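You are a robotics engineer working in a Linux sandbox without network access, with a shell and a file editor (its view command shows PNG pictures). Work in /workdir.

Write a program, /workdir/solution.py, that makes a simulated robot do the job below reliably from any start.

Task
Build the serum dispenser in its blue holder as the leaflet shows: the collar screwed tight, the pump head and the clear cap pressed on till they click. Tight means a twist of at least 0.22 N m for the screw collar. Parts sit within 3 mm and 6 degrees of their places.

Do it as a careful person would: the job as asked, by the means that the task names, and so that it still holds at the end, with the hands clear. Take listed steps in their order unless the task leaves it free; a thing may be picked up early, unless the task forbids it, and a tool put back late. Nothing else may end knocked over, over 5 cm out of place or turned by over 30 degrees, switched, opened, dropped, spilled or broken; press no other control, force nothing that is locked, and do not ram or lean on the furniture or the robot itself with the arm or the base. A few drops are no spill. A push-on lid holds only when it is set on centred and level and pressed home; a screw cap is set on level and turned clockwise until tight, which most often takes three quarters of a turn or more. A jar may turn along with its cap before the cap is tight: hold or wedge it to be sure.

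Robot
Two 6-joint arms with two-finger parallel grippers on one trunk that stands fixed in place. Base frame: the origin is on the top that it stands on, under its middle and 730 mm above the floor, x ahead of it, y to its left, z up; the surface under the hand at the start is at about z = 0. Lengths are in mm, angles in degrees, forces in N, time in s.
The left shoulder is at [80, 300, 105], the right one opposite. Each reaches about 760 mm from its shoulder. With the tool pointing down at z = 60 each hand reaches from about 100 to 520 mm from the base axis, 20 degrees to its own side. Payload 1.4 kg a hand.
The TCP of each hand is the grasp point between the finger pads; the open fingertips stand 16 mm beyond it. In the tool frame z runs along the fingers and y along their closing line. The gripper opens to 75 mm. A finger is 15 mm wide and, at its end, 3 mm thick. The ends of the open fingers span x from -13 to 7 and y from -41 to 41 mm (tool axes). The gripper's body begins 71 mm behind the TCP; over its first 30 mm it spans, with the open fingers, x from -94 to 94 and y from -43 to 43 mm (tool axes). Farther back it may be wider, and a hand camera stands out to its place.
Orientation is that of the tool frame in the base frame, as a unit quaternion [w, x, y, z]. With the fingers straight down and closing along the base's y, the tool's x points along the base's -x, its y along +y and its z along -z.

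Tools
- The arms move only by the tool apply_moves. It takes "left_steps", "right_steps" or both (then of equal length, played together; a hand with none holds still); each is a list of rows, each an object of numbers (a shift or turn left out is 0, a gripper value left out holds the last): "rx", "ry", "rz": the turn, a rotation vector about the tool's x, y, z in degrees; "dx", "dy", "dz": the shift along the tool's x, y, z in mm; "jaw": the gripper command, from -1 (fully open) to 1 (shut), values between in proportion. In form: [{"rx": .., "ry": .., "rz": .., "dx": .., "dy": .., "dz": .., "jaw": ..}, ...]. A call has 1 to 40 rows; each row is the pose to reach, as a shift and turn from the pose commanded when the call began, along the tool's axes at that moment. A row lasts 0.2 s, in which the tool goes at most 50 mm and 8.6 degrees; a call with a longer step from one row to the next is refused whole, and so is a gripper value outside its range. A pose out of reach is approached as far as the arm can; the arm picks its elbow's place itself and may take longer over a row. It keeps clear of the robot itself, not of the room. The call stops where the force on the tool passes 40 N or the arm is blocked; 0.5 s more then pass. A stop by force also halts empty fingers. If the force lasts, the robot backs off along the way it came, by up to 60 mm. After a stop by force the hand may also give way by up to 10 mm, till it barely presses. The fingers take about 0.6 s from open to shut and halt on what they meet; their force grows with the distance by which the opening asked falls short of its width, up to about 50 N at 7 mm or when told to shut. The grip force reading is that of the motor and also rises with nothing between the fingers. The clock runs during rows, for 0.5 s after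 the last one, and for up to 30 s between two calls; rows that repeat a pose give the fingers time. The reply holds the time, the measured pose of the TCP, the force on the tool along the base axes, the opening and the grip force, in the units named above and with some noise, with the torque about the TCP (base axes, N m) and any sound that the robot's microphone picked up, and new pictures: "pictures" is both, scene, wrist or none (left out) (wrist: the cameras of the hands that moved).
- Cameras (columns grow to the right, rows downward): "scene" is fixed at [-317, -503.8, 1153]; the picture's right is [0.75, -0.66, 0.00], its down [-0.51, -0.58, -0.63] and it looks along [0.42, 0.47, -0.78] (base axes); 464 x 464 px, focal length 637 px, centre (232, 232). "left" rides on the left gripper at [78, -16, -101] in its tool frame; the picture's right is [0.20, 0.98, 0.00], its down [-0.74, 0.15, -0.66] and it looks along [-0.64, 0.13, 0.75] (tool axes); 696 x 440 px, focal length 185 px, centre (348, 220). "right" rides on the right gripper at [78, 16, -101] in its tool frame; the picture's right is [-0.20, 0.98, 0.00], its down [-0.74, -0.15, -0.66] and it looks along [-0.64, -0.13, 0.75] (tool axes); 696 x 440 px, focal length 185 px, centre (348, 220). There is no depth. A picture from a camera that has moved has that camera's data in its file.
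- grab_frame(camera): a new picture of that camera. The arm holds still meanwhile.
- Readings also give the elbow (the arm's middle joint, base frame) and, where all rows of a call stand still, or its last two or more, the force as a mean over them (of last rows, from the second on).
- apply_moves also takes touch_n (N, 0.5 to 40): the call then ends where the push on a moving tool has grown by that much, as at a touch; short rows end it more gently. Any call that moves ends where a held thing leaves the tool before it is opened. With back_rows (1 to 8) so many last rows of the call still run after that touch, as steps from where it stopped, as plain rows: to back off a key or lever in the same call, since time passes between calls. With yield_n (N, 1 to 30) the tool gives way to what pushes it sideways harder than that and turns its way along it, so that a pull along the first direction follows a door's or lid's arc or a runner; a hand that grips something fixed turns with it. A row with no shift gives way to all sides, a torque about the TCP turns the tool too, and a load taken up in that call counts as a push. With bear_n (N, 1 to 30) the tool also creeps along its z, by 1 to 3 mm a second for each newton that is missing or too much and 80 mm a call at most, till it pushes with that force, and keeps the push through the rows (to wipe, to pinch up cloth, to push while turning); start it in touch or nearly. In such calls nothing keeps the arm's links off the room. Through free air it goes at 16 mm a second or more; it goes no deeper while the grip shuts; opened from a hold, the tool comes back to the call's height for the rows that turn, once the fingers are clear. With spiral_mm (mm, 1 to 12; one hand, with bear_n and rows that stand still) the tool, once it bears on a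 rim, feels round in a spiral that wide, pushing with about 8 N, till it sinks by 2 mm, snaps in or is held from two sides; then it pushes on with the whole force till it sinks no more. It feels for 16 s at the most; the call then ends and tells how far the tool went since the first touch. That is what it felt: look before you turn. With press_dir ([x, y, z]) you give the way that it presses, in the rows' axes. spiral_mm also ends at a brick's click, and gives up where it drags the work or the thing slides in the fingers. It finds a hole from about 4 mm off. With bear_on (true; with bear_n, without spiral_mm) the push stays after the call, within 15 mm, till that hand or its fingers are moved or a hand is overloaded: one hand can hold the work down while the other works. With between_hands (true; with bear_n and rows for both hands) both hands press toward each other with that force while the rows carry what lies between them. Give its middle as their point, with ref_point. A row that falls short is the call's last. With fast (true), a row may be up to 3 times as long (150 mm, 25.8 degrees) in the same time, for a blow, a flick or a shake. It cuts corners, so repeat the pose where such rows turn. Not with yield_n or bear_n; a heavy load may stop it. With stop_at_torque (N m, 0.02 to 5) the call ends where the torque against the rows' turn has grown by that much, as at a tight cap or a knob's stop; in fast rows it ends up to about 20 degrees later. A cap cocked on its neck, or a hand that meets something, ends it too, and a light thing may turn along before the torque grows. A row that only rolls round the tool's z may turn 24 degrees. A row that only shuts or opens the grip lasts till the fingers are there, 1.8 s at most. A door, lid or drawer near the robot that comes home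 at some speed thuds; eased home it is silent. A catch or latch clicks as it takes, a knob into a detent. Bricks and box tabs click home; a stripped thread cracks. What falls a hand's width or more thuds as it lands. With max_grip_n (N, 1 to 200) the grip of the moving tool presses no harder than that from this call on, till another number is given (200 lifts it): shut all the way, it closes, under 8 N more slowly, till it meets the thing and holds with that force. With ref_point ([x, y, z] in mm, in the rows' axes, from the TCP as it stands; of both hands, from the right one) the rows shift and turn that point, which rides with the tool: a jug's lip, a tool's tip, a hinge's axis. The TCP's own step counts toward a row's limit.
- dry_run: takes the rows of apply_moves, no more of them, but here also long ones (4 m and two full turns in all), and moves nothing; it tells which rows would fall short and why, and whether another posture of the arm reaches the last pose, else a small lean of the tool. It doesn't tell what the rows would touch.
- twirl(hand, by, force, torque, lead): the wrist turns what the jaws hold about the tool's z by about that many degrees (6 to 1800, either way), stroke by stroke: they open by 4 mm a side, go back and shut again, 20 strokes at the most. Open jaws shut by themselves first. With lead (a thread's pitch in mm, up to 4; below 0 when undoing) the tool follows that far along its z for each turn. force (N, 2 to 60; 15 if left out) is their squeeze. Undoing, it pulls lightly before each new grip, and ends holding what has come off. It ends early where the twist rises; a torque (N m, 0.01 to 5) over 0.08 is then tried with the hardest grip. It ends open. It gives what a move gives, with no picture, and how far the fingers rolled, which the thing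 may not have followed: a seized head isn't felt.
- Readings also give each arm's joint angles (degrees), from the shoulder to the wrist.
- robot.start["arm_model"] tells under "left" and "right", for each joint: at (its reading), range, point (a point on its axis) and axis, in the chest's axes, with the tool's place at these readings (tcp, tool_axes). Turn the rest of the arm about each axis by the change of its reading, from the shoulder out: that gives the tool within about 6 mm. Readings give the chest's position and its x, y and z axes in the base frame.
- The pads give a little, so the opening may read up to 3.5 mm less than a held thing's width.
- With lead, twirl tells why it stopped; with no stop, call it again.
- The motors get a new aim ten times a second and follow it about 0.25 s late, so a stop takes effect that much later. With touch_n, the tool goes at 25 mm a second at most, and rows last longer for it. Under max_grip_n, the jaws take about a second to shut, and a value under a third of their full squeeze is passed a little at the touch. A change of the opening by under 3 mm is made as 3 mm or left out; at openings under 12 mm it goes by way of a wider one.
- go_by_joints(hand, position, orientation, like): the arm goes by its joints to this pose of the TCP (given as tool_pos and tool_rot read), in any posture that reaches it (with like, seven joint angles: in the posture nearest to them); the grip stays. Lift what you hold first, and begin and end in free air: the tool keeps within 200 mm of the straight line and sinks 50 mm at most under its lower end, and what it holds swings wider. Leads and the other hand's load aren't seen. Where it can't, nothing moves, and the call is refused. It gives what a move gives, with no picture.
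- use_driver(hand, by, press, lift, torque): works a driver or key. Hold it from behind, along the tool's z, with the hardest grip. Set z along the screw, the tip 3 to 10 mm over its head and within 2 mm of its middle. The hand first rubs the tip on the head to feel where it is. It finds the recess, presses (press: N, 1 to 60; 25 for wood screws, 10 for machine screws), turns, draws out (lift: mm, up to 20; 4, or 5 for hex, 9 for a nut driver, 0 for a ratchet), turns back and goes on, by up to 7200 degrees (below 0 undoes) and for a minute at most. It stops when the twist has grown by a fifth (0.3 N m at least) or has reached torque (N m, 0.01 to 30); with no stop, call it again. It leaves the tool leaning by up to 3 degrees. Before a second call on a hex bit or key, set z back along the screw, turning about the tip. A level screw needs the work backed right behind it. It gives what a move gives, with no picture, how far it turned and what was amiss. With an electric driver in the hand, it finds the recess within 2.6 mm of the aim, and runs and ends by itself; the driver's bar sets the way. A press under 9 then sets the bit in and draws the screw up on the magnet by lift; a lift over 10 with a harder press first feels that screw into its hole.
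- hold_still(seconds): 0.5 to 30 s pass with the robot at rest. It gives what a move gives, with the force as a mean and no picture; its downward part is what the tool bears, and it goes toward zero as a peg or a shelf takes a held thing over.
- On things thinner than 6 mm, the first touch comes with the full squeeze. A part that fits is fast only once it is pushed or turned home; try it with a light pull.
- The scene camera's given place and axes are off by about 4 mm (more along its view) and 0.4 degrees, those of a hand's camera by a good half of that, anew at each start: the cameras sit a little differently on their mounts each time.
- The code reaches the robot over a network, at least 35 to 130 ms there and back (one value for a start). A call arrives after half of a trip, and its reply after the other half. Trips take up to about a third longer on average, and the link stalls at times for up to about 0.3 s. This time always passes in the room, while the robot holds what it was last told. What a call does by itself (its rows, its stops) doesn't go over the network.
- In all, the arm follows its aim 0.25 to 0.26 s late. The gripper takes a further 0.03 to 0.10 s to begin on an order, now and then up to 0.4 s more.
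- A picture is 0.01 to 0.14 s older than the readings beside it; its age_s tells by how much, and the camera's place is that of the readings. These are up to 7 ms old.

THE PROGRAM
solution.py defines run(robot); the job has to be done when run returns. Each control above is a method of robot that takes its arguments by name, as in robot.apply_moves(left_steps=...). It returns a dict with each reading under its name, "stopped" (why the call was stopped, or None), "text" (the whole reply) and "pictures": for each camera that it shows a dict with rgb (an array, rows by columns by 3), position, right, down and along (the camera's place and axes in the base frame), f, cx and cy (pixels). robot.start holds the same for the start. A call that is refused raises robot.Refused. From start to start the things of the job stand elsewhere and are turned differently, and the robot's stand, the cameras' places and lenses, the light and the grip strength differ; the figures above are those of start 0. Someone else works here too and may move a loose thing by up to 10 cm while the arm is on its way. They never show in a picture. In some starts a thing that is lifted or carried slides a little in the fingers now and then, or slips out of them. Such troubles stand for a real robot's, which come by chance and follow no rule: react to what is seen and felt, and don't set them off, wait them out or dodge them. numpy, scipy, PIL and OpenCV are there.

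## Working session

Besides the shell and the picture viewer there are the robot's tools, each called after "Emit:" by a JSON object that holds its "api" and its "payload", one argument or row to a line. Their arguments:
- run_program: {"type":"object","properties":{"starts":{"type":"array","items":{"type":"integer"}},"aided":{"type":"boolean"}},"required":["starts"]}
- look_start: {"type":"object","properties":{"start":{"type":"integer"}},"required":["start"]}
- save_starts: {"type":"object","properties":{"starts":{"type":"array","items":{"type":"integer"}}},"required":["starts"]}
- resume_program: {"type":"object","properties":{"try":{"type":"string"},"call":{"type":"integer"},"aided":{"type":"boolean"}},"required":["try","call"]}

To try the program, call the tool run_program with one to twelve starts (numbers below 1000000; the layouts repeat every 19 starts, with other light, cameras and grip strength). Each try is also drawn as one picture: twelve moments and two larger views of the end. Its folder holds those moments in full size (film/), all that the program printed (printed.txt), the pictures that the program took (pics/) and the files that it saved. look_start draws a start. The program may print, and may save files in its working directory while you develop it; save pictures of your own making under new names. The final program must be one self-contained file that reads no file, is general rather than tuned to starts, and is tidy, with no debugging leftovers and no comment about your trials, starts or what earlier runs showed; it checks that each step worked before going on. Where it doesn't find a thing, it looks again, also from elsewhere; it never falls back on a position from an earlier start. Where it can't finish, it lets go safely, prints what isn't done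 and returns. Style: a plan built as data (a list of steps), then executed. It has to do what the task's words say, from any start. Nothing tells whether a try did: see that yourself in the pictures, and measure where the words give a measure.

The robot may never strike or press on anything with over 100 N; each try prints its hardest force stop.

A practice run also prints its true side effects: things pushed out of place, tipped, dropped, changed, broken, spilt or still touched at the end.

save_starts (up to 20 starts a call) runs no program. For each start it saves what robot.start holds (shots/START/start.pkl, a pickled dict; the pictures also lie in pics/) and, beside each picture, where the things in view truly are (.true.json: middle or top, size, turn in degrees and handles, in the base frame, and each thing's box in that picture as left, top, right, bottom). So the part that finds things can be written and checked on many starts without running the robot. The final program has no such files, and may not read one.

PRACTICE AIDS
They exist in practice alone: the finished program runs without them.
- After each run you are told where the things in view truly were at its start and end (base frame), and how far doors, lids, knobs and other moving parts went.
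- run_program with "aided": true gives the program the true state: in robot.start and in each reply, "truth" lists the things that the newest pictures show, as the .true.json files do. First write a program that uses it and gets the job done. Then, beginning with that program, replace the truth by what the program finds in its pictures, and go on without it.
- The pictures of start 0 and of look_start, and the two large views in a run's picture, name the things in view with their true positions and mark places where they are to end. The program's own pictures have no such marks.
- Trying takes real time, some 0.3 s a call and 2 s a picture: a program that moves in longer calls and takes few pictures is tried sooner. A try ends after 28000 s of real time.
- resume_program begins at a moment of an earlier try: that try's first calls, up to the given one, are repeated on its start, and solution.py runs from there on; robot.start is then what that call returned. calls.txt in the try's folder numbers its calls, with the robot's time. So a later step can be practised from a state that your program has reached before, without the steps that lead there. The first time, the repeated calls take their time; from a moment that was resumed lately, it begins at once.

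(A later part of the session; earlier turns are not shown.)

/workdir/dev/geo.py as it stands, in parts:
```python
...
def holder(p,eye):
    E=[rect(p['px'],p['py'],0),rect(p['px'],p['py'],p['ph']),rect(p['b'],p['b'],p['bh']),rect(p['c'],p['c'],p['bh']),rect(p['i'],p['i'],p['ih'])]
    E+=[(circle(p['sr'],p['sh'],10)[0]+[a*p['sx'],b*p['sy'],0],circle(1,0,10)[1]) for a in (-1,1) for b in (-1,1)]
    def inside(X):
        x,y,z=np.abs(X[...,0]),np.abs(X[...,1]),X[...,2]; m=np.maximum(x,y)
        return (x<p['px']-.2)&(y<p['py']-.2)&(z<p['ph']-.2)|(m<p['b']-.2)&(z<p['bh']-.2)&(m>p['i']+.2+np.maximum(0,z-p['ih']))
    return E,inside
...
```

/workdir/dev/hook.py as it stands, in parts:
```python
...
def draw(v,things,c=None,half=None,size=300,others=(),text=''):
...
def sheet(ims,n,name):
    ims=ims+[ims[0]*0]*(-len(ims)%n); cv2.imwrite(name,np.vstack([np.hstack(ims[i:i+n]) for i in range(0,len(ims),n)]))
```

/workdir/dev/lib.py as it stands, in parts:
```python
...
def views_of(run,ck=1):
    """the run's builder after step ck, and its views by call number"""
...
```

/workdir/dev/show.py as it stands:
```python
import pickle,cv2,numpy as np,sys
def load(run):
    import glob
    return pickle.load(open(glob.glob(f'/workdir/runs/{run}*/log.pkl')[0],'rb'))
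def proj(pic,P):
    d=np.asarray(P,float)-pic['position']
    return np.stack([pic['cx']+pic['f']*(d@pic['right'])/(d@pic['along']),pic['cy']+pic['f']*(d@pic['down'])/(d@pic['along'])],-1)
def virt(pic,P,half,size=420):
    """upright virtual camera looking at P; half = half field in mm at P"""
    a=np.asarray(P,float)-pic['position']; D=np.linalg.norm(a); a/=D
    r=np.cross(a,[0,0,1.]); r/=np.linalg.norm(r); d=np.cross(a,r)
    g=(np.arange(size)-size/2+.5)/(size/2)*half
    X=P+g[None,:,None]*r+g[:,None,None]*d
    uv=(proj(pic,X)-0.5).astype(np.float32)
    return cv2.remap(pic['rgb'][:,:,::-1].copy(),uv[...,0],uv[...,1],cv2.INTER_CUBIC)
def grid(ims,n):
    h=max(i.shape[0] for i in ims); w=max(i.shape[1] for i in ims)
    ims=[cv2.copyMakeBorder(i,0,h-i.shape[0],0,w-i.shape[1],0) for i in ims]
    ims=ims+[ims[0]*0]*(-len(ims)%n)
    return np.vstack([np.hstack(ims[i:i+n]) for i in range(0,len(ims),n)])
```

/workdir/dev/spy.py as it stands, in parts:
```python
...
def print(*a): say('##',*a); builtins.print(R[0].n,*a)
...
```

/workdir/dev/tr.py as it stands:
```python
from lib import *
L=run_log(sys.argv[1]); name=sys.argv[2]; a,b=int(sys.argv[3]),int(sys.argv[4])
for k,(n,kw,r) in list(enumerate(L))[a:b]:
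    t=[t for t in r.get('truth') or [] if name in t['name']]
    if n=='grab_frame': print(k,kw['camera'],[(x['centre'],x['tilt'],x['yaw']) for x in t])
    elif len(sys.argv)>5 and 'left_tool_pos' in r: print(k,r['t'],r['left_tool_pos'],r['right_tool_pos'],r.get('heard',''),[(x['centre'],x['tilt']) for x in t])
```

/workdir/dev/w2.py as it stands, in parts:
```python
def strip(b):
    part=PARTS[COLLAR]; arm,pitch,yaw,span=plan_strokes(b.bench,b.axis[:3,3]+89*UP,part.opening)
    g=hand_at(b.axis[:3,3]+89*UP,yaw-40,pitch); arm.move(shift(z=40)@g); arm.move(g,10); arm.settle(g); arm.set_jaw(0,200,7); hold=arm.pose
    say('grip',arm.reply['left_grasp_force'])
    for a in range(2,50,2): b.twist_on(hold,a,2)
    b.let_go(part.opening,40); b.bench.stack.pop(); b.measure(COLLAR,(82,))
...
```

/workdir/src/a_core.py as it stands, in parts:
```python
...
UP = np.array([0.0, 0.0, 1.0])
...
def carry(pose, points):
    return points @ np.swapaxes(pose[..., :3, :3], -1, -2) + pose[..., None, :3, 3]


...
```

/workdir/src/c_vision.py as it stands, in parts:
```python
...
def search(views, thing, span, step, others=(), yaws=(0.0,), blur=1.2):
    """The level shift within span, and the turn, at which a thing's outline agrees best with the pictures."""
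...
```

Emit:
{"api": "run_program", "payload": {
  "starts": [3,6,8,9,10,12,13,14,15,16,17,18],
  "aided": true
}}

```text
start 3: the program ran to its end; ended at 878 s after 513 calls; force stops 0; side effects: none; picture: runs/030_start3/film.png
truly, at the start (base frame, mm): square outer case middle [319.0, 289.0, 41.0], turned -23.0 degrees; serum cartridge middle [425.0, -31.0, 44.0], turned -170.0 degrees; pump insert middle [378.0, 174.0, 23.0], turned -101.0 degrees; screw collar middle [224.0, 266.0, 15.0], turned -8.0 degrees; pump head middle [247.0, 134.0, 13.0], turned 107.0 degrees; clear cap middle [397.0, -161.0, 21.0], turned -140.0 degrees; yellow hose plug middle [339.0, -285.0, 7.0], turned 180.0 degrees; black hose plug middle [293.0, -285.0, 7.0], turned 180.0 degrees; pump stand middle [280.0, 190.0, 7.0], turned -90.0 degrees; white hose plug middle [247.0, -285.0, 7.0], turned 180.0 degrees; red hose plug middle [201.0, -285.0, 7.0], turned 180.0 degrees; serum dispenser leaflet middle [578.0, -43.0, 133.0], turned -91.0 degrees
truly, at the end (base frame, mm): square outer case middle [300.0, 0.0, 51.0], turned -91.0 degrees; pump insert middle [300.0, 0.0, 111.0], turned -130.0 degrees; return spring middle [300.0, 0.0, 120.0], turned 61.0 degrees; screw collar middle [300.0, 0.0, 97.0], turned -86.0 degrees; pump head middle [300.0, 0.0, 131.0], turned 90.0 degrees; clear cap middle [300.0, 0.0, 128.0], turned -111.0 degrees; white hose plug middle [247.0, -285.0, 7.0], turned 180.0 degrees; black hose plug middle [293.0, -285.0, 7.0], turned 180.0 degrees; red hose plug middle [201.0, -285.0, 7.0], turned 180.0 degrees; yellow hose plug middle [339.0, -285.0, 7.0], turned 180.0 degrees; pump stand middle [280.0, 190.0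, 7.0], turned -90.0 degrees; hose chart middle [597.0, -650.0, 114.0], turned -90.0 degrees
173 the pump insert was not where it had been; trying again
ALL DONE 513 1195

start 6: the program ran to its end; ended at 268 s after 115 calls; force stops 0; side effects: none; picture: runs/030_start6/film.png
truly, at the start (base frame, mm): square outer case middle [348.0, -3.0, 41.0], turned 68.0 degrees; serum cartridge middle [73.0, 152.0, 44.0], turned -86.0 degrees; pump insert middle [97.0, 35.0, 23.0], turned -124.0 degrees; return spring middle [260.0, -50.0, 6.0], turned 67.0 degrees; screw collar middle [199.0, -46.0, 15.0], turned 129.0 degrees; pump head middle [302.0, -95.0, 13.0], turned -4.0 degrees; clear cap middle [198.0, 133.0, 21.0], turned -86.0 degrees; yellow hose plug middle [289.0, -235.0, 7.0], turned 180.0 degrees; black hose plug middle [243.0, -235.0, 7.0], turned 180.0 degrees; white hose plug middle [197.0, -235.0, 7.0], turned 180.0 degrees; red hose plug middle [151.0, -235.0, 7.0], turned 180.0 degrees; pump stand middle [230.0, 240.0, 7.0], turned -90.0 degrees; serum dispenser leaflet middle [513.0, 64.0, 133.0], turned -96.0 degrees; hose chart middle [547.0, -600.0, 114.0], turned -90.0 degrees
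truly, at the end (base frame, mm): square outer case middle [345.0, 34.0, 20.0], turned -98.0 degrees; serum cartridge middle [73.0, 152.0, 44.0], turned -86.0 degrees; pump insert middle [97.0, 35.0, 23.0], turned -124.0 degrees; return spring middle [260.0, -50.0, 6.0], turned 67.0 degrees; screw collar middle [199.0, -46.0, 15.0], turned 129.0 degrees; pump head middle [302.0, -95.0, 13.0], turned -4.0 degrees; clear cap middle [198.0, 133.0, 21.0], turned -86.0 degrees; serum dispenser leaflet middle [514.0, 65.0, 133.0], turned -96.0 degrees; pump stand middle [230.0, 240.0, 7.0], turned -90.0 degrees; yellow hose plug middle [289.0, -235.0, 7.0], turned 180.0 degrees; black hose plug middle [243.0, -235.0, 7.0], turned 180.0 degrees
67 the right arm was stopped on its way: stopped in row 6 (right hand): the held thing left the tool; the commanded pose is now the measured one; trying again
75 the case has left the fingers; trying again
115 the case was not gripped; trying again
115 STOPPED stand the case in the holder the case could not be put in

start 8: the program ran to its end; ended at 800 s after 478 calls; force stops 0; side effects: none; picture: runs/030_start8/film.png
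truly, at the start (base frame, mm): square outer case middle [371.0, 305.0, 41.0], turned -96.0 degrees; serum cartridge middle [102.0, 172.0, 44.0], turned -171.0 degrees; pump insert middle [280.0, 190.0, 23.0], turned -126.0 degrees; return spring middle [385.0, 222.0, 6.0], turned 3.0 degrees; screw collar middle [241.0, -107.0, 15.0], turned 168.0 degrees; pump head middle [360.0, -48.0, 13.0], turned 99.0 degrees; clear cap middle [123.0, 12.0, 21.0], turned -11.0 degrees; yellow hose plug middle [339.0, -185.0, 7.0], turned 180.0 degrees; black hose plug middle [293.0, -185.0, 7.0], turned 180.0 degrees; pump stand middle [280.0, 290.0, 7.0], turned -90.0 degrees; white hose plug middle [247.0, -185.0, 7.0], turned 180.0 degrees; red hose plug middle [201.0, -185.0, 7.0], turned 180.0 degrees; serum dispenser leaflet middle [534.0, 49.0, 133.0], turned -94.0 degrees; hose chart middle [597.0, -550.0, 114.0], turned -90.0 degrees
truly, at the end (base frame, mm): square outer case middle [300.0, 100.0, 51.0], turned -90.0 degrees; pump insert middle [301.0, 100.0, 111.0], turned -159.0 degrees; screw collar middle [300.0, 100.0, 97.0], turned -171.0 degrees; pump head middle [301.0, 100.0, 131.0], turned 109.0 degrees; clear cap middle [300.0, 100.0, 128.0], turned 7.0 degrees; pump stand middle [280.0, 290.0, 7.0], turned -90.0 degrees; white hose plug middle [247.0, -185.0, 7.0], turned 180.0 degrees; black hose plug middle [293.0, -185.0, 7.0], turned 180.0 degrees; red hose plug middle [201.0, -185.0, 7.0], turned 180.0 degrees; yellow hose plug middle [339.0, -185.0, 7.0], turned 180.0 degrees; hose chart middle [597.0, -550.0, 114.0], turned -90.0 degrees; serum dispenser leaflet middle [534.0, 49.0, 133.0], turned -94.0 degrees
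ALL DONE 478 1147

start 9: the program ran to its end; ended at 817 s after 497 calls; force stops 0; side effects: none; picture: runs/030_start9/film.png
truly, at the start (base frame, mm): square outer case middle [310.0, -29.0, 41.0], turned 176.0 degrees; serum cartridge middle [333.0, 166.0, 44.0], turned -136.0 degrees; pump insert middle [179.0, 164.0, 23.0], turned 74.0 degrees; return spring middle [73.0, -139.0, 6.0], turned -57.0 degrees; screw collar middle [202.0, -80.0, 15.0], turned 35.0 degrees; pump head middle [275.0, -89.0, 13.0], turned 148.0 degrees; clear cap middle [167.0, 7.0, 21.0], turned -4.0 degrees; yellow hose plug middle [289.0, -235.0, 7.0], turned 180.0 degrees; black hose plug middle [243.0, -235.0, 7.0], turned 180.0 degrees; white hose plug middle [197.0, -235.0, 7.0], turned 180.0 degrees; red hose plug middle [151.0, -235.0, 7.0], turned 180.0 degrees; pump stand middle [230.0, 240.0, 7.0], turned -90.0 degrees; serum dispenser leaflet middle [509.0, 0.0, 133.0], turned -85.0 degrees; hose chart middle [547.0, -600.0, 114.0], turned -90.0 degrees
truly, at the end (base frame, mm): square outer case middle [249.0, 51.0, 51.0], turned 180.0 degrees; pump insert middle [250.0, 50.0, 111.0], turned 45.0 degrees; screw collar middle [249.0, 51.0, 97.0], turned 47.0 degrees; pump head middle [250.0, 50.0, 131.0], turned 157.0 degrees; clear cap middle [249.0, 51.0, 128.0], turned 13.0 degrees; black hose plug middle [243.0, -235.0, 7.0], turned 180.0 degrees; pump stand middle [230.0, 240.0, 7.0], turned -90.0 degrees; white hose plug middle [197.0, -235.0, 7.0], turned 180.0 degrees; yellow hose plug middle [289.0, -235.0, 7.0], turned 180.0 degrees; red hose plug middle [151.0, -235.0, 7.0], turned 180.0 degrees; hose chart middle [547.0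, -600.0, 114.0], turned -90.0 degrees
ALL DONE 497 1189

start 10: the program ran to its end; ended at 885 s after 527 calls; force stops 0; side effects: none; picture: runs/030_start10/film.png
truly, at the start (base frame, mm): square outer case middle [199.0, -107.0, 41.0], turned 136.0 degrees; serum cartridge middle [382.0, 363.0, 44.0], turned -68.0 degrees; pump insert middle [390.0, 171.0, 23.0], turned -65.0 degrees; return spring middle [288.0, 344.0, 6.0], turned -133.0 degrees; screw collar middle [300.0, -120.0, 15.0], turned -91.0 degrees; pump head middle [322.0, -56.0, 13.0], turned 97.0 degrees; clear cap middle [254.0, -17.0, 21.0], turned 52.0 degrees; yellow hose plug middle [339.0, -185.0, 7.0], turned 180.0 degrees; black hose plug middle [293.0, -185.0, 7.0], turned 180.0 degrees; pump stand middle [280.0, 290.0, 7.0], turned -90.0 degrees; white hose plug middle [247.0, -185.0, 7.0], turned 180.0 degrees; serum dispenser leaflet middle [553.0, 141.0, 133.0], turned -98.0 degrees; red hose plug middle [201.0, -185.0, 7.0], turned 180.0 degrees; hose chart middle [597.0, -550.0, 114.0], turned -90.0 degrees
truly, at the end (base frame, mm): square outer case middle [300.0, 100.0, 51.0], turned -179.0 degrees; pump insert middle [301.0, 99.0, 111.0], turned -83.0 degrees; screw collar middle [300.0, 100.0, 97.0], turned -78.0 degrees; pump head middle [301.0, 99.0, 131.0], turned 110.0 degrees; clear cap middle [300.0, 100.0, 128.0], turned 70.0 degrees; pump stand middle [280.0, 290.0, 7.0], turned -90.0 degrees; white hose plug middle [247.0, -185.0, 7.0], turned 180.0 degrees; black hose plug middle [293.0, -185.0, 7.0], turned 180.0 degrees; red hose plug middle [201.0, -185.0, 7.0], turned 180.0 degrees; yellow hose plug middle [339.0, -185.0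, 7.0], turned 180.0 degrees; hose chart middle [597.0, -550.0, 114.0], turned -90.0 degrees; serum dispenser leaflet middle [553.0, 141.0, 133.0], turned -98.0 degrees
ALL DONE 527 1278

start 12: the program ran to its end; ended at 969 s after 553 calls; force stops 0; side effects: none; picture: runs/030_start12/film.png
truly, at the start (base frame, mm): square outer case middle [169.0, 28.0, 41.0], turned -47.0 degrees; serum cartridge middle [234.0, -101.0, 44.0], turned -44.0 degrees; pump insert middle [220.0, 144.0, 23.0], turned 88.0 degrees; return spring middle [399.0, 12.0, 6.0], turned 176.0 degrees; screw collar middle [427.0, -106.0, 15.0], turned 78.0 degrees; pump head middle [469.0, -203.0, 13.0], turned 38.0 degrees; clear cap middle [356.0, 117.0, 21.0], turned 174.0 degrees; yellow hose plug middle [339.0, -285.0, 7.0], turned 180.0 degrees; black hose plug middle [293.0, -285.0, 7.0], turned 180.0 degrees; pump stand middle [280.0, 190.0, 7.0], turned -90.0 degrees; white hose plug middle [247.0, -285.0, 7.0], turned 180.0 degrees; red hose plug middle [201.0, -285.0, 7.0], turned 180.0 degrees; serum dispenser leaflet middle [571.0, 53.0, 133.0], turned -90.0 degrees
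truly, at the end (base frame, mm): square outer case middle [300.0, 0.0, 51.0], turned -90.0 degrees; pump insert middle [300.0, 1.0, 111.0], turned 80.0 degrees; screw collar middle [300.0, 0.0, 97.0], turned 112.0 degrees; pump head middle [300.0, 1.0, 134.0], turned 63.0 degrees; clear cap middle [300.0, 0.0, 128.0], turned 157.0 degrees; white hose plug middle [247.0, -285.0, 7.0], turned 180.0 degrees; black hose plug middle [293.0, -285.0, 7.0], turned 180.0 degrees; red hose plug middle [201.0, -285.0, 7.0], turned 180.0 degrees; yellow hose plug middle [339.0, -285.0, 7.0], turned 180.0 degrees; pump stand middle [280.0, 190.0, 7.0], turned -90.0 degrees; hose chart middle [597.0, -650.0, 114.0], turned -90.0 degrees
ALL DONE 553 1383

start 13: the program ran to its end; ended at 823 s after 496 calls; force stops 0; side effects: none; picture: runs/030_start13/film.png
truly, at the start (base frame, mm): square outer case middle [108.0, 167.0, 41.0], turned -94.0 degrees; serum cartridge middle [210.0, 207.0, 44.0], turned 147.0 degrees; pump insert middle [347.0, 135.0, 23.0], turned -125.0 degrees; return spring middle [278.0, 271.0, 6.0], turned 71.0 degrees; screw collar middle [167.0, 8.0, 15.0], turned -130.0 degrees; pump head middle [352.0, 50.0, 13.0], turned 31.0 degrees; clear cap middle [258.0, -18.0, 21.0], turned 132.0 degrees; yellow hose plug middle [289.0, -185.0, 7.0], turned 180.0 degrees; black hose plug middle [243.0, -185.0, 7.0], turned 180.0 degrees; white hose plug middle [197.0, -185.0, 7.0], turned 180.0 degrees; pump stand middle [230.0, 290.0, 7.0], turned -90.0 degrees; serum dispenser leaflet middle [510.0, 114.0, 133.0], turned -92.0 degrees; red hose plug middle [151.0, -185.0, 7.0], turned 180.0 degrees; hose chart middle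 [547.0, -550.0, 114.0], turned -90.0 degrees
truly, at the end (base frame, mm): square outer case middle [251.0, 100.0, 51.0], turned -180.0 degrees; pump insert middle [251.0, 99.0, 111.0], turned -142.0 degrees; screw collar middle [251.0, 100.0, 97.0], turned -126.0 degrees; pump head middle [251.0, 99.0, 131.0], turned 55.0 degrees; clear cap middle [251.0, 100.0, 128.0], turned 147.0 degrees; pump stand middle [230.0, 290.0, 7.0], turned -90.0 degrees; black hose plug middle [243.0, -185.0, 7.0], turned 180.0 degrees; yellow hose plug middle [289.0, -185.0, 7.0], turned 180.0 degrees; white hose plug middle [197.0, -185.0, 7.0], turned 180.0 degrees; red hose plug middle [151.0, -185.0, 7.0], turned 180.0 degrees; hose chart middle [547.0, -550.0, 114.0], turned -90.0 degrees; serum dispenser leaflet middle [510.0, 114.0, 133.0], turned -92.0 degrees
ALL DONE 496 1173

start 14: the program ran to its end; ended at 969 s after 548 calls; force stops 0; side effects: none; picture: runs/030_start14/film.png
truly, at the start (base frame, mm): square outer case middle [333.0, -105.0, 41.0], turned 30.0 degrees; serum cartridge middle [235.0, 119.0, 44.0], turned 92.0 degrees; pump insert middle [371.0, 58.0, 23.0], turned -145.0 degrees; return spring middle [189.0, -137.0, 6.0], turned -132.0 degrees; screw collar middle [146.0, 83.0, 15.0], turned 112.0 degrees; pump head middle [388.0, -41.0, 13.0], turned -62.0 degrees; clear cap middle [439.0, 52.0, 21.0], turned -161.0 degrees; yellow hose plug middle [339.0, -285.0, 7.0], turned 180.0 degrees; black hose plug middle [293.0, -285.0, 7.0], turned 180.0 degrees; white hose plug middle [247.0, -285.0, 7.0], turned 180.0 degrees; pump stand middle [280.0, 190.0, 7.0], turned -90.0 degrees; red hose plug middle [201.0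, -285.0, 7.0], turned 180.0 degrees; serum dispenser leaflet middle [579.0, 0.0, 133.0], turned -90.0 degrees
truly, at the end (base frame, mm): square outer case middle [300.0, -1.0, 51.0], turned 90.0 degrees; pump insert middle [301.0, 0.0, 111.0], turned -169.0 degrees; screw collar middle [300.0, -1.0, 97.0], turned 74.0 degrees; pump head middle [301.0, 0.0, 131.0], turned -53.0 degrees; clear cap middle [300.0, -1.0, 128.0], turned -180.0 degrees; white hose plug middle [247.0, -285.0, 7.0], turned 180.0 degrees; red hose plug middle [201.0, -285.0, 7.0], turned 180.0 degrees; black hose plug middle [293.0, -285.0, 7.0], turned 180.0 degrees; yellow hose plug middle [339.0, -285.0, 7.0], turned 180.0 degrees; pump stand middle [280.0, 190.0, 7.0], turned -90.0 degrees; hose chart middle [597.0, -650.0, 114.0], turned -90.0 degrees
68 the right arm was stopped on its way: stopped in row 7 (right hand): the held thing left the tool; the commanded pose is now the measured one; trying again
76 the case has left the fingers; trying again
215 the pump insert was not where it had been; trying again
ALL DONE 548 1330

start 15: the program ran to its end; ended at 319 s after 126 calls; force stops 0; side effects: none; picture: runs/030_start15/film.png
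truly, at the start (base frame, mm): square outer case middle [307.0, 227.0, 41.0], turned 175.0 degrees; serum cartridge middle [114.0, 107.0, 44.0], turned 76.0 degrees; pump insert middle [234.0, 203.0, 23.0], turned -179.0 degrees; return spring middle [423.0, 104.0, 6.0], turned 127.0 degrees; screw collar middle [416.0, 227.0, 15.0], turned 163.0 degrees; pump head middle [259.0, -115.0, 13.0], turned -124.0 degrees; clear cap middle [193.0, 28.0, 21.0], turned -130.0 degrees; yellow hose plug middle [339.0, -185.0, 7.0], turned 180.0 degrees; black hose plug middle [293.0, -185.0, 7.0], turned 180.0 degrees; pump stand middle [280.0, 290.0, 7.0], turned -90.0 degrees; white hose plug middle [247.0, -185.0, 7.0], turned 180.0 degrees; red hose plug middle [201.0, -185.0, 7.0], turned 180.0 degrees; serum dispenser leaflet middle [571.0, 86.0, 133.0], turned -93.0 degrees; hose chart middle [597.0, -550.0, 114.0], turned -90.0 degrees
truly, at the end (base frame, mm): square outer case middle [359.0, 292.0, 20.0], turned 47.0 degrees; serum cartridge middle [114.0, 107.0, 44.0], turned 76.0 degrees; pump insert middle [234.0, 203.0, 23.0], turned -179.0 degrees; return spring middle [423.0, 104.0, 6.0], turned 127.0 degrees; screw collar middle [416.0, 227.0, 15.0], turned 163.0 degrees; pump head middle [259.0, -115.0, 13.0], turned -124.0 degrees; clear cap middle [193.0, 28.0, 21.0], turned -130.0 degrees; red hose plug middle [201.0, -185.0, 7.0], turned 180.0 degrees; pump stand middle [280.0, 290.0, 7.0], turned -90.0 degrees; black hose plug middle [293.0, -185.0, 7.0], turned 180.0 degrees; yellow hose plug middle [339.0, -185.0, 7.0], turned 180.0 degrees; serum dispenser leaflet middle [571.0, 86.0, 133.0], turned -93.0 degrees
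64 the left arm was stopped on its way: stopped in row 7 (left hand): the held thing left the tool; the commanded pose is now the measured one; trying again
70 the case has left the fingers; trying again
126 the case was not where it had been; trying again
126 STOPPED stand the case in the holder the case could not be put in

start 16: the program ran to its end; ended at 867 s after 497 calls; force stops 0; side effects: none; picture: runs/030_start16/film.png
truly, at the start (base frame, mm): square outer case middle [101.0, 144.0, 41.0], turned -113.0 degrees; serum cartridge middle [282.0, -18.0, 44.0], turned -138.0 degrees; pump insert middle [390.0, 22.0, 23.0], turned -54.0 degrees; return spring middle [293.0, 225.0, 6.0], turned 169.0 degrees; screw collar middle [183.0, -58.0, 15.0], turned 147.0 degrees; pump head middle [335.0, 185.0, 13.0], turned -9.0 degrees; clear cap middle [336.0, -111.0, 21.0], turned -148.0 degrees; yellow hose plug middle [339.0, -185.0, 7.0], turned 180.0 degrees; black hose plug middle [293.0, -185.0, 7.0], turned 180.0 degrees; pump stand middle [280.0, 290.0, 7.0], turned -90.0 degrees; white hose plug middle [247.0, -185.0, 7.0], turned 180.0 degrees; red hose plug middle [201.0, -185.0, 7.0], turned 180.0 degrees; serum dispenser leaflet middle [554.0, 90.0, 133.0], turned -84.0 degrees; hose chart middle [597.0, -550.0, 114.0], turned -90.0 degrees
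truly, at the end (base frame, mm): square outer case middle [300.0, 101.0, 51.0], turned -91.0 degrees; pump insert middle [300.0, 101.0, 111.0], turned -56.0 degrees; screw collar middle [300.0, 101.0, 97.0], turned 167.0 degrees; pump head middle [300.0, 101.0, 131.0], turned -27.0 degrees; clear cap middle [300.0, 101.0, 128.0], turned -131.0 degrees; pump stand middle [280.0, 290.0, 7.0], turned -90.0 degrees; white hose plug middle [247.0, -185.0, 7.0], turned 180.0 degrees; red hose plug middle [201.0, -185.0, 7.0], turned 180.0 degrees; black hose plug middle [293.0, -185.0, 7.0], turned 180.0 degrees; yellow hose plug middle [339.0, -185.0, 7.0], turned 180.0 degrees; hose chart middle [597.0, -550.0, 114.0], turned -90.0 degrees; serum dispenser leaflet middle [554.0, 90.0, 133.0], turned -84.0 degrees
ALL DONE 497 1208

start 17: the program ran to its end; ended at 817 s after 490 calls; force stops 0; side effects: none; picture: runs/030_start17/film.png
truly, at the start (base frame, mm): square outer case middle [84.0, 158.0, 41.0], turned -8.0 degrees; serum cartridge middle [317.0, -137.0, 44.0], turned -113.0 degrees; pump insert middle [375.0, 18.0, 23.0], turned 106.0 degrees; return spring middle [162.0, 72.0, 6.0], turned 174.0 degrees; screw collar middle [182.0, -28.0, 15.0], turned -149.0 degrees; pump head middle [322.0, 135.0, 13.0], turned -161.0 degrees; clear cap middle [405.0, 113.0, 21.0], turned -56.0 degrees; yellow hose plug middle [339.0, -285.0, 7.0], turned 180.0 degrees; black hose plug middle [293.0, -285.0, 7.0], turned 180.0 degrees; white hose plug middle [247.0, -285.0, 7.0], turned 180.0 degrees; pump stand middle [280.0, 190.0, 7.0], turned -90.0 degrees; red hose plug middle [201.0, -285.0, 7.0], turned 180.0 degrees; serum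 dispenser leaflet middle [575.0, -42.0, 133.0], turned -92.0 degrees
truly, at the end (base frame, mm): square outer case middle [300.0, 0.0, 51.0], turned -90.0 degrees; pump insert middle [300.0, 0.0, 111.0], turned 104.0 degrees; screw collar middle [300.0, 0.0, 97.0], turned -169.0 degrees; pump head middle [300.0, 0.0, 131.0], turned -168.0 degrees; clear cap middle [300.0, 0.0, 128.0], turned -78.0 degrees; white hose plug middle [247.0, -285.0, 7.0], turned 180.0 degrees; black hose plug middle [293.0, -285.0, 7.0], turned 180.0 degrees; red hose plug middle [201.0, -285.0, 7.0], turned 180.0 degrees; yellow hose plug middle [339.0, -285.0, 7.0], turned 180.0 degrees; pump stand middle [280.0, 190.0, 7.0], turned -90.0 degrees; hose chart middle [597.0, -650.0, 114.0], turned -90.0 degrees
ALL DONE 490 1148

start 18: the program ran to its end; ended at 799 s after 472 calls; force stops 0; side effects: none; picture: runs/030_start18/film.png
truly, at the start (base frame, mm): square outer case middle [285.0, 153.0, 41.0], turned 146.0 degrees; serum cartridge middle [377.0, 90.0, 44.0], turned 51.0 degrees; pump insert middle [167.0, 463.0, 23.0], turned -178.0 degrees; return spring middle [356.0, 204.0, 6.0], turned 2.0 degrees; screw collar middle [170.0, 380.0, 15.0], turned 95.0 degrees; pump head middle [82.0, 152.0, 13.0], turned 110.0 degrees; clear cap middle [332.0, 415.0, 21.0], turned -109.0 degrees; pump stand middle [280.0, 490.0, 7.0], turned -90.0 degrees; hose chart middle [597.0, -350.0, 114.0], turned -90.0 degrees; yellow hose plug middle [339.0, 15.0, 7.0], turned 180.0 degrees; black hose plug middle [293.0, 15.0, 7.0], turned 180.0 degrees; white hose plug middle [247.0, 15.0, 7.0], turned 180.0 degrees; red hose plug middle [201.0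, 15.0, 7.0], turned 180.0 degrees
truly, at the end (base frame, mm): square outer case middle [300.0, 300.0, 51.0], turned 179.0 degrees; pump insert middle [300.0, 300.0, 111.0], turned 112.0 degrees; screw collar middle [300.0, 300.0, 97.0], turned -3.0 degrees; pump head middle [300.0, 300.0, 131.0], turned 154.0 degrees; clear cap middle [300.0, 300.0, 128.0], turned -132.0 degrees; red hose plug middle [201.0, 15.0, 7.0], turned 180.0 degrees; white hose plug middle [247.0, 15.0, 7.0], turned 180.0 degrees; black hose plug middle [293.0, 15.0, 7.0], turned 180.0 degrees; yellow hose plug middle [339.0, 15.0, 7.0], turned 180.0 degrees; hose chart middle [597.0, -350.0, 114.0], turned -90.0 degrees; pump stand middle [280.0, 490.0, 7.0], turned -90.0 degrees; serum dispenser leaflet middle [579.0, 300.0, 133.0], turned -90.0 degrees
ALL DONE 472 993
```

```bash
cd /workdir/dev; for s in 6 14 15; do echo "--- $s"; grep -E "plan|gripped|HEARD|##|TRUE" ../runs/030_start$s/spy.txt | head -9 | cut -c1-170; done; python3 tr.py 030_start6 case 65 71 1; python3 tr.py 030_start14 case 66 72 1; python3 tr.py 030_start15 case 62 68 1;  awk '/===== 6/{f=1} f' ../runs/030_start12/spy.txt | grep -E "=====|feed|spiral|measure|HEARD|TRUE|gripped|plan"| cut -c1-330
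```

```text
--- 6
  50 plan right [10.  67.2 89.7]
  66 gripped [-0.2 -0.1] m0.82/107 in tool [ 1.  -0.2 17.9] w 39.8 29.5
  67 ## the right arm was stopped on its way: stopped in row 6 (right hand): the held thing left the tool; the commanded pose is now the measured one; trying again
  75       TRUE square outer case [345.  34.  20.  90.] (was [348.  -3.  41.   0.] ) est [253.6  50.8  85.7]
  75 ## the case has left the fingers; trying again
 100 plan right [10.  30.8 89.7]
 115 ## the case was not gripped; trying again
 115 ## STOPPED stand the case in the holder the case could not be put in
--- 14
  50 plan right [ 7.5 29.3 89.1]
  65 gripped [ 0.3 -0.4] m0.55/109 in tool [ 2.   0.4 18.9] w 39.8 30.8
  68 HEARD thud
  68 ## the right arm was stopped on its way: stopped in row 7 (right hand): the held thing left the tool; the commanded pose is now the measured one; trying again
  76       TRUE square outer case [323. -90.  41.   0.] (was [ 333. -105.   41.    0.] ) est [310.6  -2.7  84.7]
  76 ## the case has left the fingers; trying again
  84 plan right [ 7.5 39.4 89.1]
  98 gripped [ 0.2 -0.8] m0.55/107 in tool [ 2.3  0.2 18.3] w 39.8 25.4
 104       TRUE square outer case [302.  -2.  84.   0.] (was [322. -90.  41.   0.] ) est [312.3  -2.8  83.9]
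--- 15
  50 plan left [ 2.5 -5.3 -0.1]
  63 gripped [-0.2 -0.4] m0.71/107 in tool [ 1.3 -0.5 16.6] w 39.6 29.5
  64 ## the left arm was stopped on its way: stopped in row 7 (left hand): the held thing left the tool; the commanded pose is now the measured one; trying again
  70       TRUE square outer case [359. 292.  20.  90.] (was [307. 227.  41.   0.] ) est [293.1 102.   84.6]
  70 ## the case has left the fingers; trying again
  90 plan left [ 2.5 30.8 -0.1]
 126 ## the case was not where it had been; trying again
 126 ## STOPPED stand the case in the holder the case could not be put in
65 159.7 [242.6, 377.9, 178.3] [348.9, 2.3, 69.5]  [([348.0, -3.0, 41.0], 0)]
66 right [([348.0, -3.0, 41.0], 0, 68.0)]
67 162.4 [242.5, 378.1, 178.3] [350.6, -0.6, 151.8]  [([345.0, 34.0, 20.0], 90)]
68 163.5 [242.5, 378.1, 178.3] [350.3, -1.0, 151.3]  [([345.0, 34.0, 20.0], 90)]
69 165.3 [242.5, 378.2, 178.3] [300.1, -53.6, 168.0]  [([345.0, 34.0, 20.0], 90)]
70 167.2 [242.5, 378.2, 178.3] [224.2, 0.3, 169.9]  [([345.0, 34.0, 20.0], 90)]
66 160.2 [232.5, 380.6, 178.1] [337.3, -106.8, 166.0]  [([333.0, -105.0, 140.0], 0)]
67 161.1 [232.4, 380.6, 178.1] [337.4, -107.1, 166.0]  [([333.0, -105.0, 140.0], 0)]
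68 163.4 [232.5, 380.5, 178.1] [315.1, -78.0, 165.8] thud [([323.0, -90.0, 41.0], 0)]
69 164.5 [232.5, 380.6, 178.1] [315.3, -78.5, 166.2]  [([323.0, -90.0, 41.0], 0)]
70 165.4 [232.5, 380.6, 178.1] [315.2, -78.7, 166.6]  [([323.0, -90.0, 41.0], 0)]
71 167.8 [232.5, 380.6, 178.1] [275.6, -42.2, 167.3]  [([323.0, -90.0, 41.0], 0)]
62 155.3 [306.6, 225.2, 64.9] [249.0, -387.4, 182.4]  [([307.0, 227.0, 41.0], 0)]
63 left [([307.0, 227.0, 41.0], 0, 175.0)]
64 157.3 [307.2, 226.4, 163.6] [249.0, -387.4, 182.4]  [([357.0, 296.0, 23.0], 91)]
65 158.3 [306.6, 225.5, 163.5] [249.2, -387.2, 182.4]  [([359.0, 292.0, 20.0], 90)]
66 160.9 [299.3, 99.7, 164.6] [249.2, -387.2, 182.4]  [([359.0, 292.0, 20.0], 90)]
67 162.3 [299.9, 98.5, 115.6] [249.2, -387.2, 182.4]  [([359.0, 292.0, 20.0], 90)]
 351 ===== 6 set the spring over the pump's stem
 351 plan right [10.  53.2 52.4]
 366 gripped [-1.6  1.2] m0.90/17 in tool [ 3.5  1.1 18.7] w 10.9 23.7
 374       TRUE return spring [300.   0. 147.   0.] (was [398.  13.   6.   1.] ) est [288.7  -3.6 147.1]
 377       TRUE return spring [300.   0. 149.   0.] (was [300.   0. 147.   0.] ) est [289.   -2.9 148.1]
 379       TRUE return spring [300.   0. 145.   0.] (was [300.   0. 149.   0.] ) est [288.7  -3.1 144.5]
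 381       TRUE return spring [301.   1. 148.   0.] (was [300.   0. 145.   0.] ) est [290.   -1.9 147.5]
 383       TRUE return spring [300.   0. 145.   0.] (was [301.   1. 148.   0.] ) est [289.   -2.8 144.7]
 385       TRUE return spring [300.   0. 147.   0.] (was [300.   0. 145.   0.] ) est [289.   -2.4 146.7]
 394 feed [29.4  4. ] 136.7@0/0 132.9@0/1 128.2@0/2 124.1@0/1 119.5@0/-1 115.0@0/2 113.8@0/2 113.6@2/2 113.7@4/6 | side [0.3 0.4] w 10.9
 398       TRUE return spring [300.   1. 120.   0.] (was [300.   0. 147.   0.] )
 398 measure spring 114.2 m0.80/36
 398 ===== 7 press the pump head on till it clicks
 398 plan right [22.5 23.1 52.4]
 414 gripped [-0.4  0.6] m0.79/36 in tool [ 3.   0.9 19.7] w 20.5 50.1
 420       TRUE pump head [299.   0. 154.   0.] (was [ 469. -203.   13.    0.] ) est [288.6  -3.  153.3]
 428       TRUE pump head [300.   0. 153.   4.] (was [300.   0. 153.   2.] ) est [289.3  -3.  153.3]
 431       TRUE pump head [299.  -1. 153.   7.] (was [300.   0. 153.   4.] ) est [288.5  -4.  152.6]
 433       TRUE pump head [301.   1. 155.   8.] (was [299.  -1. 153.   7.] ) est [290.2  -1.8 154.2]
 436       TRUE pump head [300.  -1. 154.   9.] (was [301.   1. 155.   8.] ) est [290.3  -3.5 153.7]
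 438       TRUE pump head [299.  -1. 152.   9.] (was [300.  -1. 154.   9.] ) est [289.2  -3.  151.9]
 440       TRUE pump head [300.   1. 152.   9.] (was [299.  -1. 152.   9.] ) est [289.4  -1.6 151.7]
 464 feed [22.8 28. ] 136.0@0/1 130.7@1/0 128.6@0/1 124.5@1/2 124.2@1/5 124.2@4/8 124.1@6/9 124.2@9/11 123.8@11/12 123.6@14/15 123.2@16/16 121.1@18/18 117.8@20/20 117.8@20/21 117.8@22/21 117.8@23/23 117.5@24/24 113.8@25/24 | side [-4.9 -3.2] w 20.5
 468       TRUE pump head [296.  -4. 135.  40.] (was [299.   0. 152.   9.] )
 468 measure pump head 125.9 m0.51/60 m0.44/60 m0.53/60
 468 plan right [15.  52.4]
 476 feed [15.4 30. ] 154.3@0/1 148.5@0/2 146.1@0/1 142.0@1/2 | side [1.6 1.3] w 9.3
 480       TRUE pump head [295.  -5. 135.  43.] (was [296.  -4. 135.  40.] )
 480 measure pump head 118.0 m0.47/67 m0.31/67 m0.29/67
 480 ===== 8 press the cap on till it clicks
 480 plan left [ 15.  -33.1 -52.9]
 496 gripped [0.6 0.7] m0.72/87 in tool [ 1.   1.1 18.7] w 39.4 32.7
 503       TRUE clear cap [300.   2. 169.   0.] (was [356. 117.  21.   0.] ) est [289.2  -1.4 168.1]
 506       TRUE pump head [297.  -2. 136.  28.] (was [295.  -5. 135.  43.] ) est [288.4  -1.7 142.1]
 506       TRUE clear cap [298.   1. 143.   0.] (was [300.   2. 169.   0.] ) est [288.4  -1.7 142.1]
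 508       TRUE square outer case [299.   0.  51.   0.] (was [301.   0.  51.   0.] ) est [289.3  -1.3 142.7]
 508       TRUE return spring [299.   0. 120.   0.] (was [302.   1. 120.   0.] ) est [289.3  -1.3 142.7]
 508       TRUE screw collar [299.   0.  97.   0.] (was [301.   0.  97.   0.] ) est [289.3  -1.3 142.7]
 508       TRUE pump head [300.   1. 138.  11.] (was [297.  -2. 136.  28.] ) est [289.3  -1.3 142.7]
 508       TRUE clear cap [301.   3. 144.   0.] (was [298.   1. 143.   0.] ) est [289.3  -1.3 142.7]
 528 feed [17.7 28. ] 113.1@0/0 111.8@0/3 111.9@2/6 111.7@4/8 111.7@7/9 111.8@9/9 112.0@12/13 111.4@15/18 110.6@17/18 108.0@19/21 106.3@20/21 106.2@22/23 105.3@23/25 102.2@24/25 | side [-3.4 -1. ] w 39.4
 532       TRUE pump head [300.   1. 135.   3.] (was [300.   1. 138.  11.] )
 532       TRUE clear cap [299.   0. 129.   0.] (was [299.   1. 143.   0.] )
 532 measure cap 107.9 m0.67/126 m0.65/126 m0.46/126
 532 plan left [ 15. -53.]
 546 HEARD snap
 546 feed [ 9.9 30. ] 151.3@0/1 150.7@0/6 150.7@2/3 150.8@5/7 151.0@7/12 150.8@10/9 151.0@12/15 150.0@15/15 snap | side [ 0.3 -0.9] w 24.3
 550       TRUE pump head [300.   1. 134.   0.] (was [300.   1. 135.   3.] )
 550 measure cap 106.9 m0.67/126 m0.60/126 m0.47/126
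 550 ===== 9 take the hands clear
```

```bash
cd /workdir && grep -hE " held " runs/0{29,30}_*/spy.txt | python3 -c "
import sys,re
for l in sys.stdin:
    v=[float(x) for x in re.search(r'\[(.*?)\]',l).group(1).split()]
    if max(abs(x) for x in v)>1.6: print(l.strip())
"; grep -E "spiral" runs/030_*/spy.txt | cut -c1-110; grep -E "TRUE.*\(was.*\)$" runs/030_*/spy.txt | python3 -c "
import sys,re
for l in sys.stdin:
    a,b=[[float(x) for x in m.split()] for m in re.findall(r'\[(.*?)\]',l)[:2]]
    if a[2]<46 and abs(a[0]-b[0])+abs(a[1]-b[1])+abs(a[3]-b[3])>4: print(l.strip()[5:140])
"
```

```text
277   held [ 0.2  0.  -0.3  0.6 -0.3 -1.8] m0.68/93 w 40.8
425   held [-0.   1.7  0.1 -0.3 -0.   0.2] m0.78/36 w 20.5
428   held [-0.   3.3  0.2 -0.6 -0.   0.4] m0.82/35 w 20.5
runs/030_start14/spy.txt: 118 spiral [ -0.7   1.2 -33.8] None 
runs/030_start16/spy.txt:  90 spiral [-0.6 -0.8 -0.6] None 
030_start14/spy.txt: 205       TRUE pump insert [407. 109.  23.   0.] (was [371.  58.  23.   0.] )
030_start3/spy.txt: 165       TRUE pump insert [409.  91.  23.   0.] (was [378. 174.  23.   0.] )Traceback (most recent call last):
  File "<string>", line 4, in <module>
    v=[float(x) for x in re.search(r'\[(.*?)\]',l).group(1).split()]
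                         ^^^^^^^^^^^^^^^^^^^^^^^^^^^^^^^
AttributeError: 'NoneType' object has no attribute 'group'
```

```bash
cd /workdir && awk '/===== 7/{f=1} /===== 8/{f=0} f' runs/030_start12/spy.txt | grep -vE "feed"| cut -c1-150 | head -48; echo; awk '/===== 1/{f=1} /===== 2/{f=0} f' runs/030_start14/spy.txt | grep -v TRUE | tail -12 | cut -c1-200;  awk '/===== 1/{f=1} /===== 2/{f=0} f' runs/030_start16/spy.txt | grep -v TRUE| tail -7 | cut -c1-200; cd dev; cat > q.py <<'E'
from lib import *
b,V=views_of('030_start12',7); ims=[]
for k in (414,420,425,428,433,440,468,480):
    v=V[k]; c=carry(v.tool,np.array([[2,0,14.]]))[0] if k<460 else b.bench.holder.at+130*UP
    ims.append(draw(v,[],c=c,half=32,size=380,text=str(k)))
sheet(ims,4,'v.png')
E
python3 q.py
```

```text
 398 ===== 7 press the pump head on till it clicks
 398 plan right [22.5 23.1 52.4]
 403 glance pump head [ 1.2 -0.4] m0.91/68 tone 0.57 tip z 66.8 w 38.7
 405 glance pump head [ 0.2 -0.3] m0.92/64 tone 0.62 tip z 40.0 w 38.7
 407 glance pump head [0.5 0.1] m0.82/61 tone 0.45 tip z 19.8 w 38.7
 411   settle [ 0.4 -1.6 -6.3] -> [-0.4  0.   0.4] 4
 414 gripped [-0.4  0.6] m0.79/36 in tool [ 3.   0.9 19.7] w 20.5 50.1
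 420       TRUE pump head [299.   0. 154.   0.] (was [ 469. -203.   13.    0.] ) est [288.6  -3.  153.3]
 420   held [-0.   1.2  0.1  0.2  0.1 -1.2] m0.87/35 w 20.5
 420   stack drift [ 0.7 -0.5  0. ] case [-2.5  0.4  0.6] m0.95/174 m0.79/233 | foot [ -1.8  -1.  141.7] tilt 0.9
 422   held [-0.   0.7  0.2 -0.   0.  -0. ] m0.79/35 w 20.5
 422   stack drift [ 0.6 -0.2 -0.1] case [-2.2  0.4  0.6] m0.95/174 m0.79/232 | foot [ -0.8  -0.3 140.8] tilt 1.4
 425   held [-0.   1.7  0.1 -0.3 -0.   0.2] m0.78/36 w 20.5
 425   stack drift [ 0.6 -0.2  0.1] case [-2.3  0.3  0.7] m0.95/172 m0.77/228 | foot [ -0.5  -0.6 140.4] tilt 1.4
 428       TRUE pump head [300.   0. 153.   4.] (was [300.   0. 153.   2.] ) est [289.3  -3.  153.3]
 428   held [-0.   3.3  0.2 -0.6 -0.   0.4] m0.82/35 w 20.5
 428   stack drift [ 0.6 -0.3 -0. ] case [-2.3  0.4  0.7] m0.94/167 m0.78/230 | foot [ -0.5  -0.8 140.5] tilt 2.9
 431       TRUE pump head [299.  -1. 153.   7.] (was [300.   0. 153.   4.] ) est [288.5  -4.  152.6]
 431   held [-0.   1.3  0.2 -0.4  0.   0.5] m0.86/35 w 20.5
 431   stack drift [ 0.6 -0.2 -0. ] case [-2.   0.4  0.7] m0.95/158 m0.77/226 | foot [ -0.9  -1.6 139.8] tilt 1.1
 433       TRUE pump head [301.   1. 155.   8.] (was [299.  -1. 153.   7.] ) est [290.2  -1.8 154.2]
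 433   held [-0.   0.5  0.3 -0.1 -0.1  0.2] m0.90/35 w 20.5
 433   stack drift [ 0.5 -0.4 -0. ] case [-2.4  0.4  0.8] m0.96/152 m0.77/235 | foot [  0.6   0.6 141.6] tilt 1.3
 436       TRUE pump head [300.  -1. 154.   9.] (was [301.   1. 155.   8.] ) est [290.3  -3.5 153.7]
 436   held [ 0.   0.1 -0.2  0.1 -0.1 -0.2] m0.87/35 w 20.5
 436   stack drift [ 1.1 -0.4 -0.1] case [-2.1  0.4  0.7] m0.96/144 m0.80/235 | foot [  0.3  -1.2 141.5] tilt 0.4
 438       TRUE pump head [299.  -1. 152.   9.] (was [300.  -1. 154.   9.] ) est [289.2  -3.  151.9]
 438   held [-0.  -0.1  0.  -0.   0.   0. ] m0.84/35 w 20.5
 438   stack drift [ 0.6 -0.2 -0.1] case [-2.3  0.4  0.7] m0.96/149 m0.80/229 | foot [ -0.2  -0.7 139.5] tilt 0.5
 440       TRUE pump head [300.   1. 152.   9.] (was [299.  -1. 152.   9.] ) est [289.4  -1.6 151.7]
 440   held [ 0.   0.  -0.2  0.  -0.  -0.1] m0.83/35 w 20.5
 440   stack drift [ 0.3 -0.   0. ] case [-2.2  0.4  0.8] m0.96/145 m0.78/229 | foot [  0.1   0.4 139.2] tilt 0.5
 442   held [-0.   0.   0.1 -0.1  0.   0.2] m0.81/35 w 20.5
 442   stack drift [ 0.7 -0.2 -0.1] case [-1.9  0.4  0.7] m0.97/147 m0.80/229 | foot [ -0.2   0.5 139. ] tilt 0.4
 444   held [ 0.   0.1 -0.2  0.2 -0.  -0.2] m0.85/35 w 20.5
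 444   stack drift [ 0.4 -0.2 -0.1] case [-1.9  0.4  0.7] m0.96/145 m0.78/232 | foot [  0.3   0.7 140.1] tilt 0.5
 446   held [ 0.  -0.1 -0.1 -0.   0.   0. ] m0.83/35 w 20.5
 446   stack drift [ 0.6 -0.  -0.1] case [-1.9  0.4  0.8] m0.96/147 m0.80/230 | foot [ -0.3  -0.1 139.7] tilt 0.6
 468       TRUE pump head [296.  -4. 135.  40.] (was [299.   0. 152.   9.] )
 468   stack drift [-0.   0.3 -0.3] case [-0.3  0.4  0.4] m0.96/145 m0.68/237 | foot  
 468 measure pump head 125.9 m0.51/60 m0.44/60 m0.53/60
 468 plan right [15.  52.4]
 472   settle [ 1.5  1.3 -2.7] -> [0.2 0.3 0.2] 2
 480       TRUE pump head [295.  -5. 135.  43.] (was [296.  -4. 135.  40.] )
 480   stack drift [-0.3 -0.2  0. ] case [-1.   0.4  0.4] m0.92/174 m0.58/251 | foot  
 480 measure pump head 118.0 m0.47/67 m0.31/67 m0.29/67
 480 time 1227 robot 853.3

 109   stack drift [-0.1 -0.2  0.2] case  m0.80/155 | foot [-0.1 -0.9 42.1] tilt 0.4
 111   held [-0.  -0.2  0.   0.2  0.  -0.3] m0.55/108 w 39.8
 111   stack drift [-0.1 -0.3  0.2] case  m0.81/157 | foot [ 0.4 -0.2 45. ] tilt 0.1
 113   held [-0.  -0.1  0.   0.1  0.  -0.2] m0.56/108 w 39.8
 113   stack drift [-0.3 -0.2  0.4] case  m0.83/158 | foot [ 0.8  0.1 45.5] tilt 0.3
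 115   held [-0.   0.4 -0.3 -0.1  0.1  0.3] m0.54/108 w 39.8
 115   stack drift [-0.1  0.2  0.4] case  m0.83/154 | foot [-0.5 -1.8 42.1] tilt 0.5
 118 spiral [ -0.7   1.2 -33.8] None 
 120 feed [2.7 4. ] 10.0@0/7 10.1@2/11 | side [-0.3  0.2] w 39.8
 124   stack drift [-0.4  0.   0.2] case  m0.63/198 | foot  
 124 measure case 10.0 m0.50/150
 124 time 471 robot 281.4
  78   stack drift [-0.2 -0.6  0.5] case  m0.92/168 | foot [ 0.9 -0.4 44.2] tilt 1.2
  88 feed [34.8  4. ] 35.7@0/-0 30.5@0/-0 25.8@0/0 21.8@0/0 17.3@0/0 14.7@0/0 14.5@1/5 14.4@3/6 | side [ 0. -1.] w 39.7
  90 spiral [-0.6 -0.8 -0.6] None 
  92 feed [6.7 4. ] 13.9@0/10 14.0@2/12 | side [-0.4 -0.1] w 39.7
  96   stack drift [-0.1 -0.3  0.4] case  m0.78/215 | foot  
  96 measure case 10.0 m0.70/159 m0.63/159
  96 time 399 robot 217.9
```

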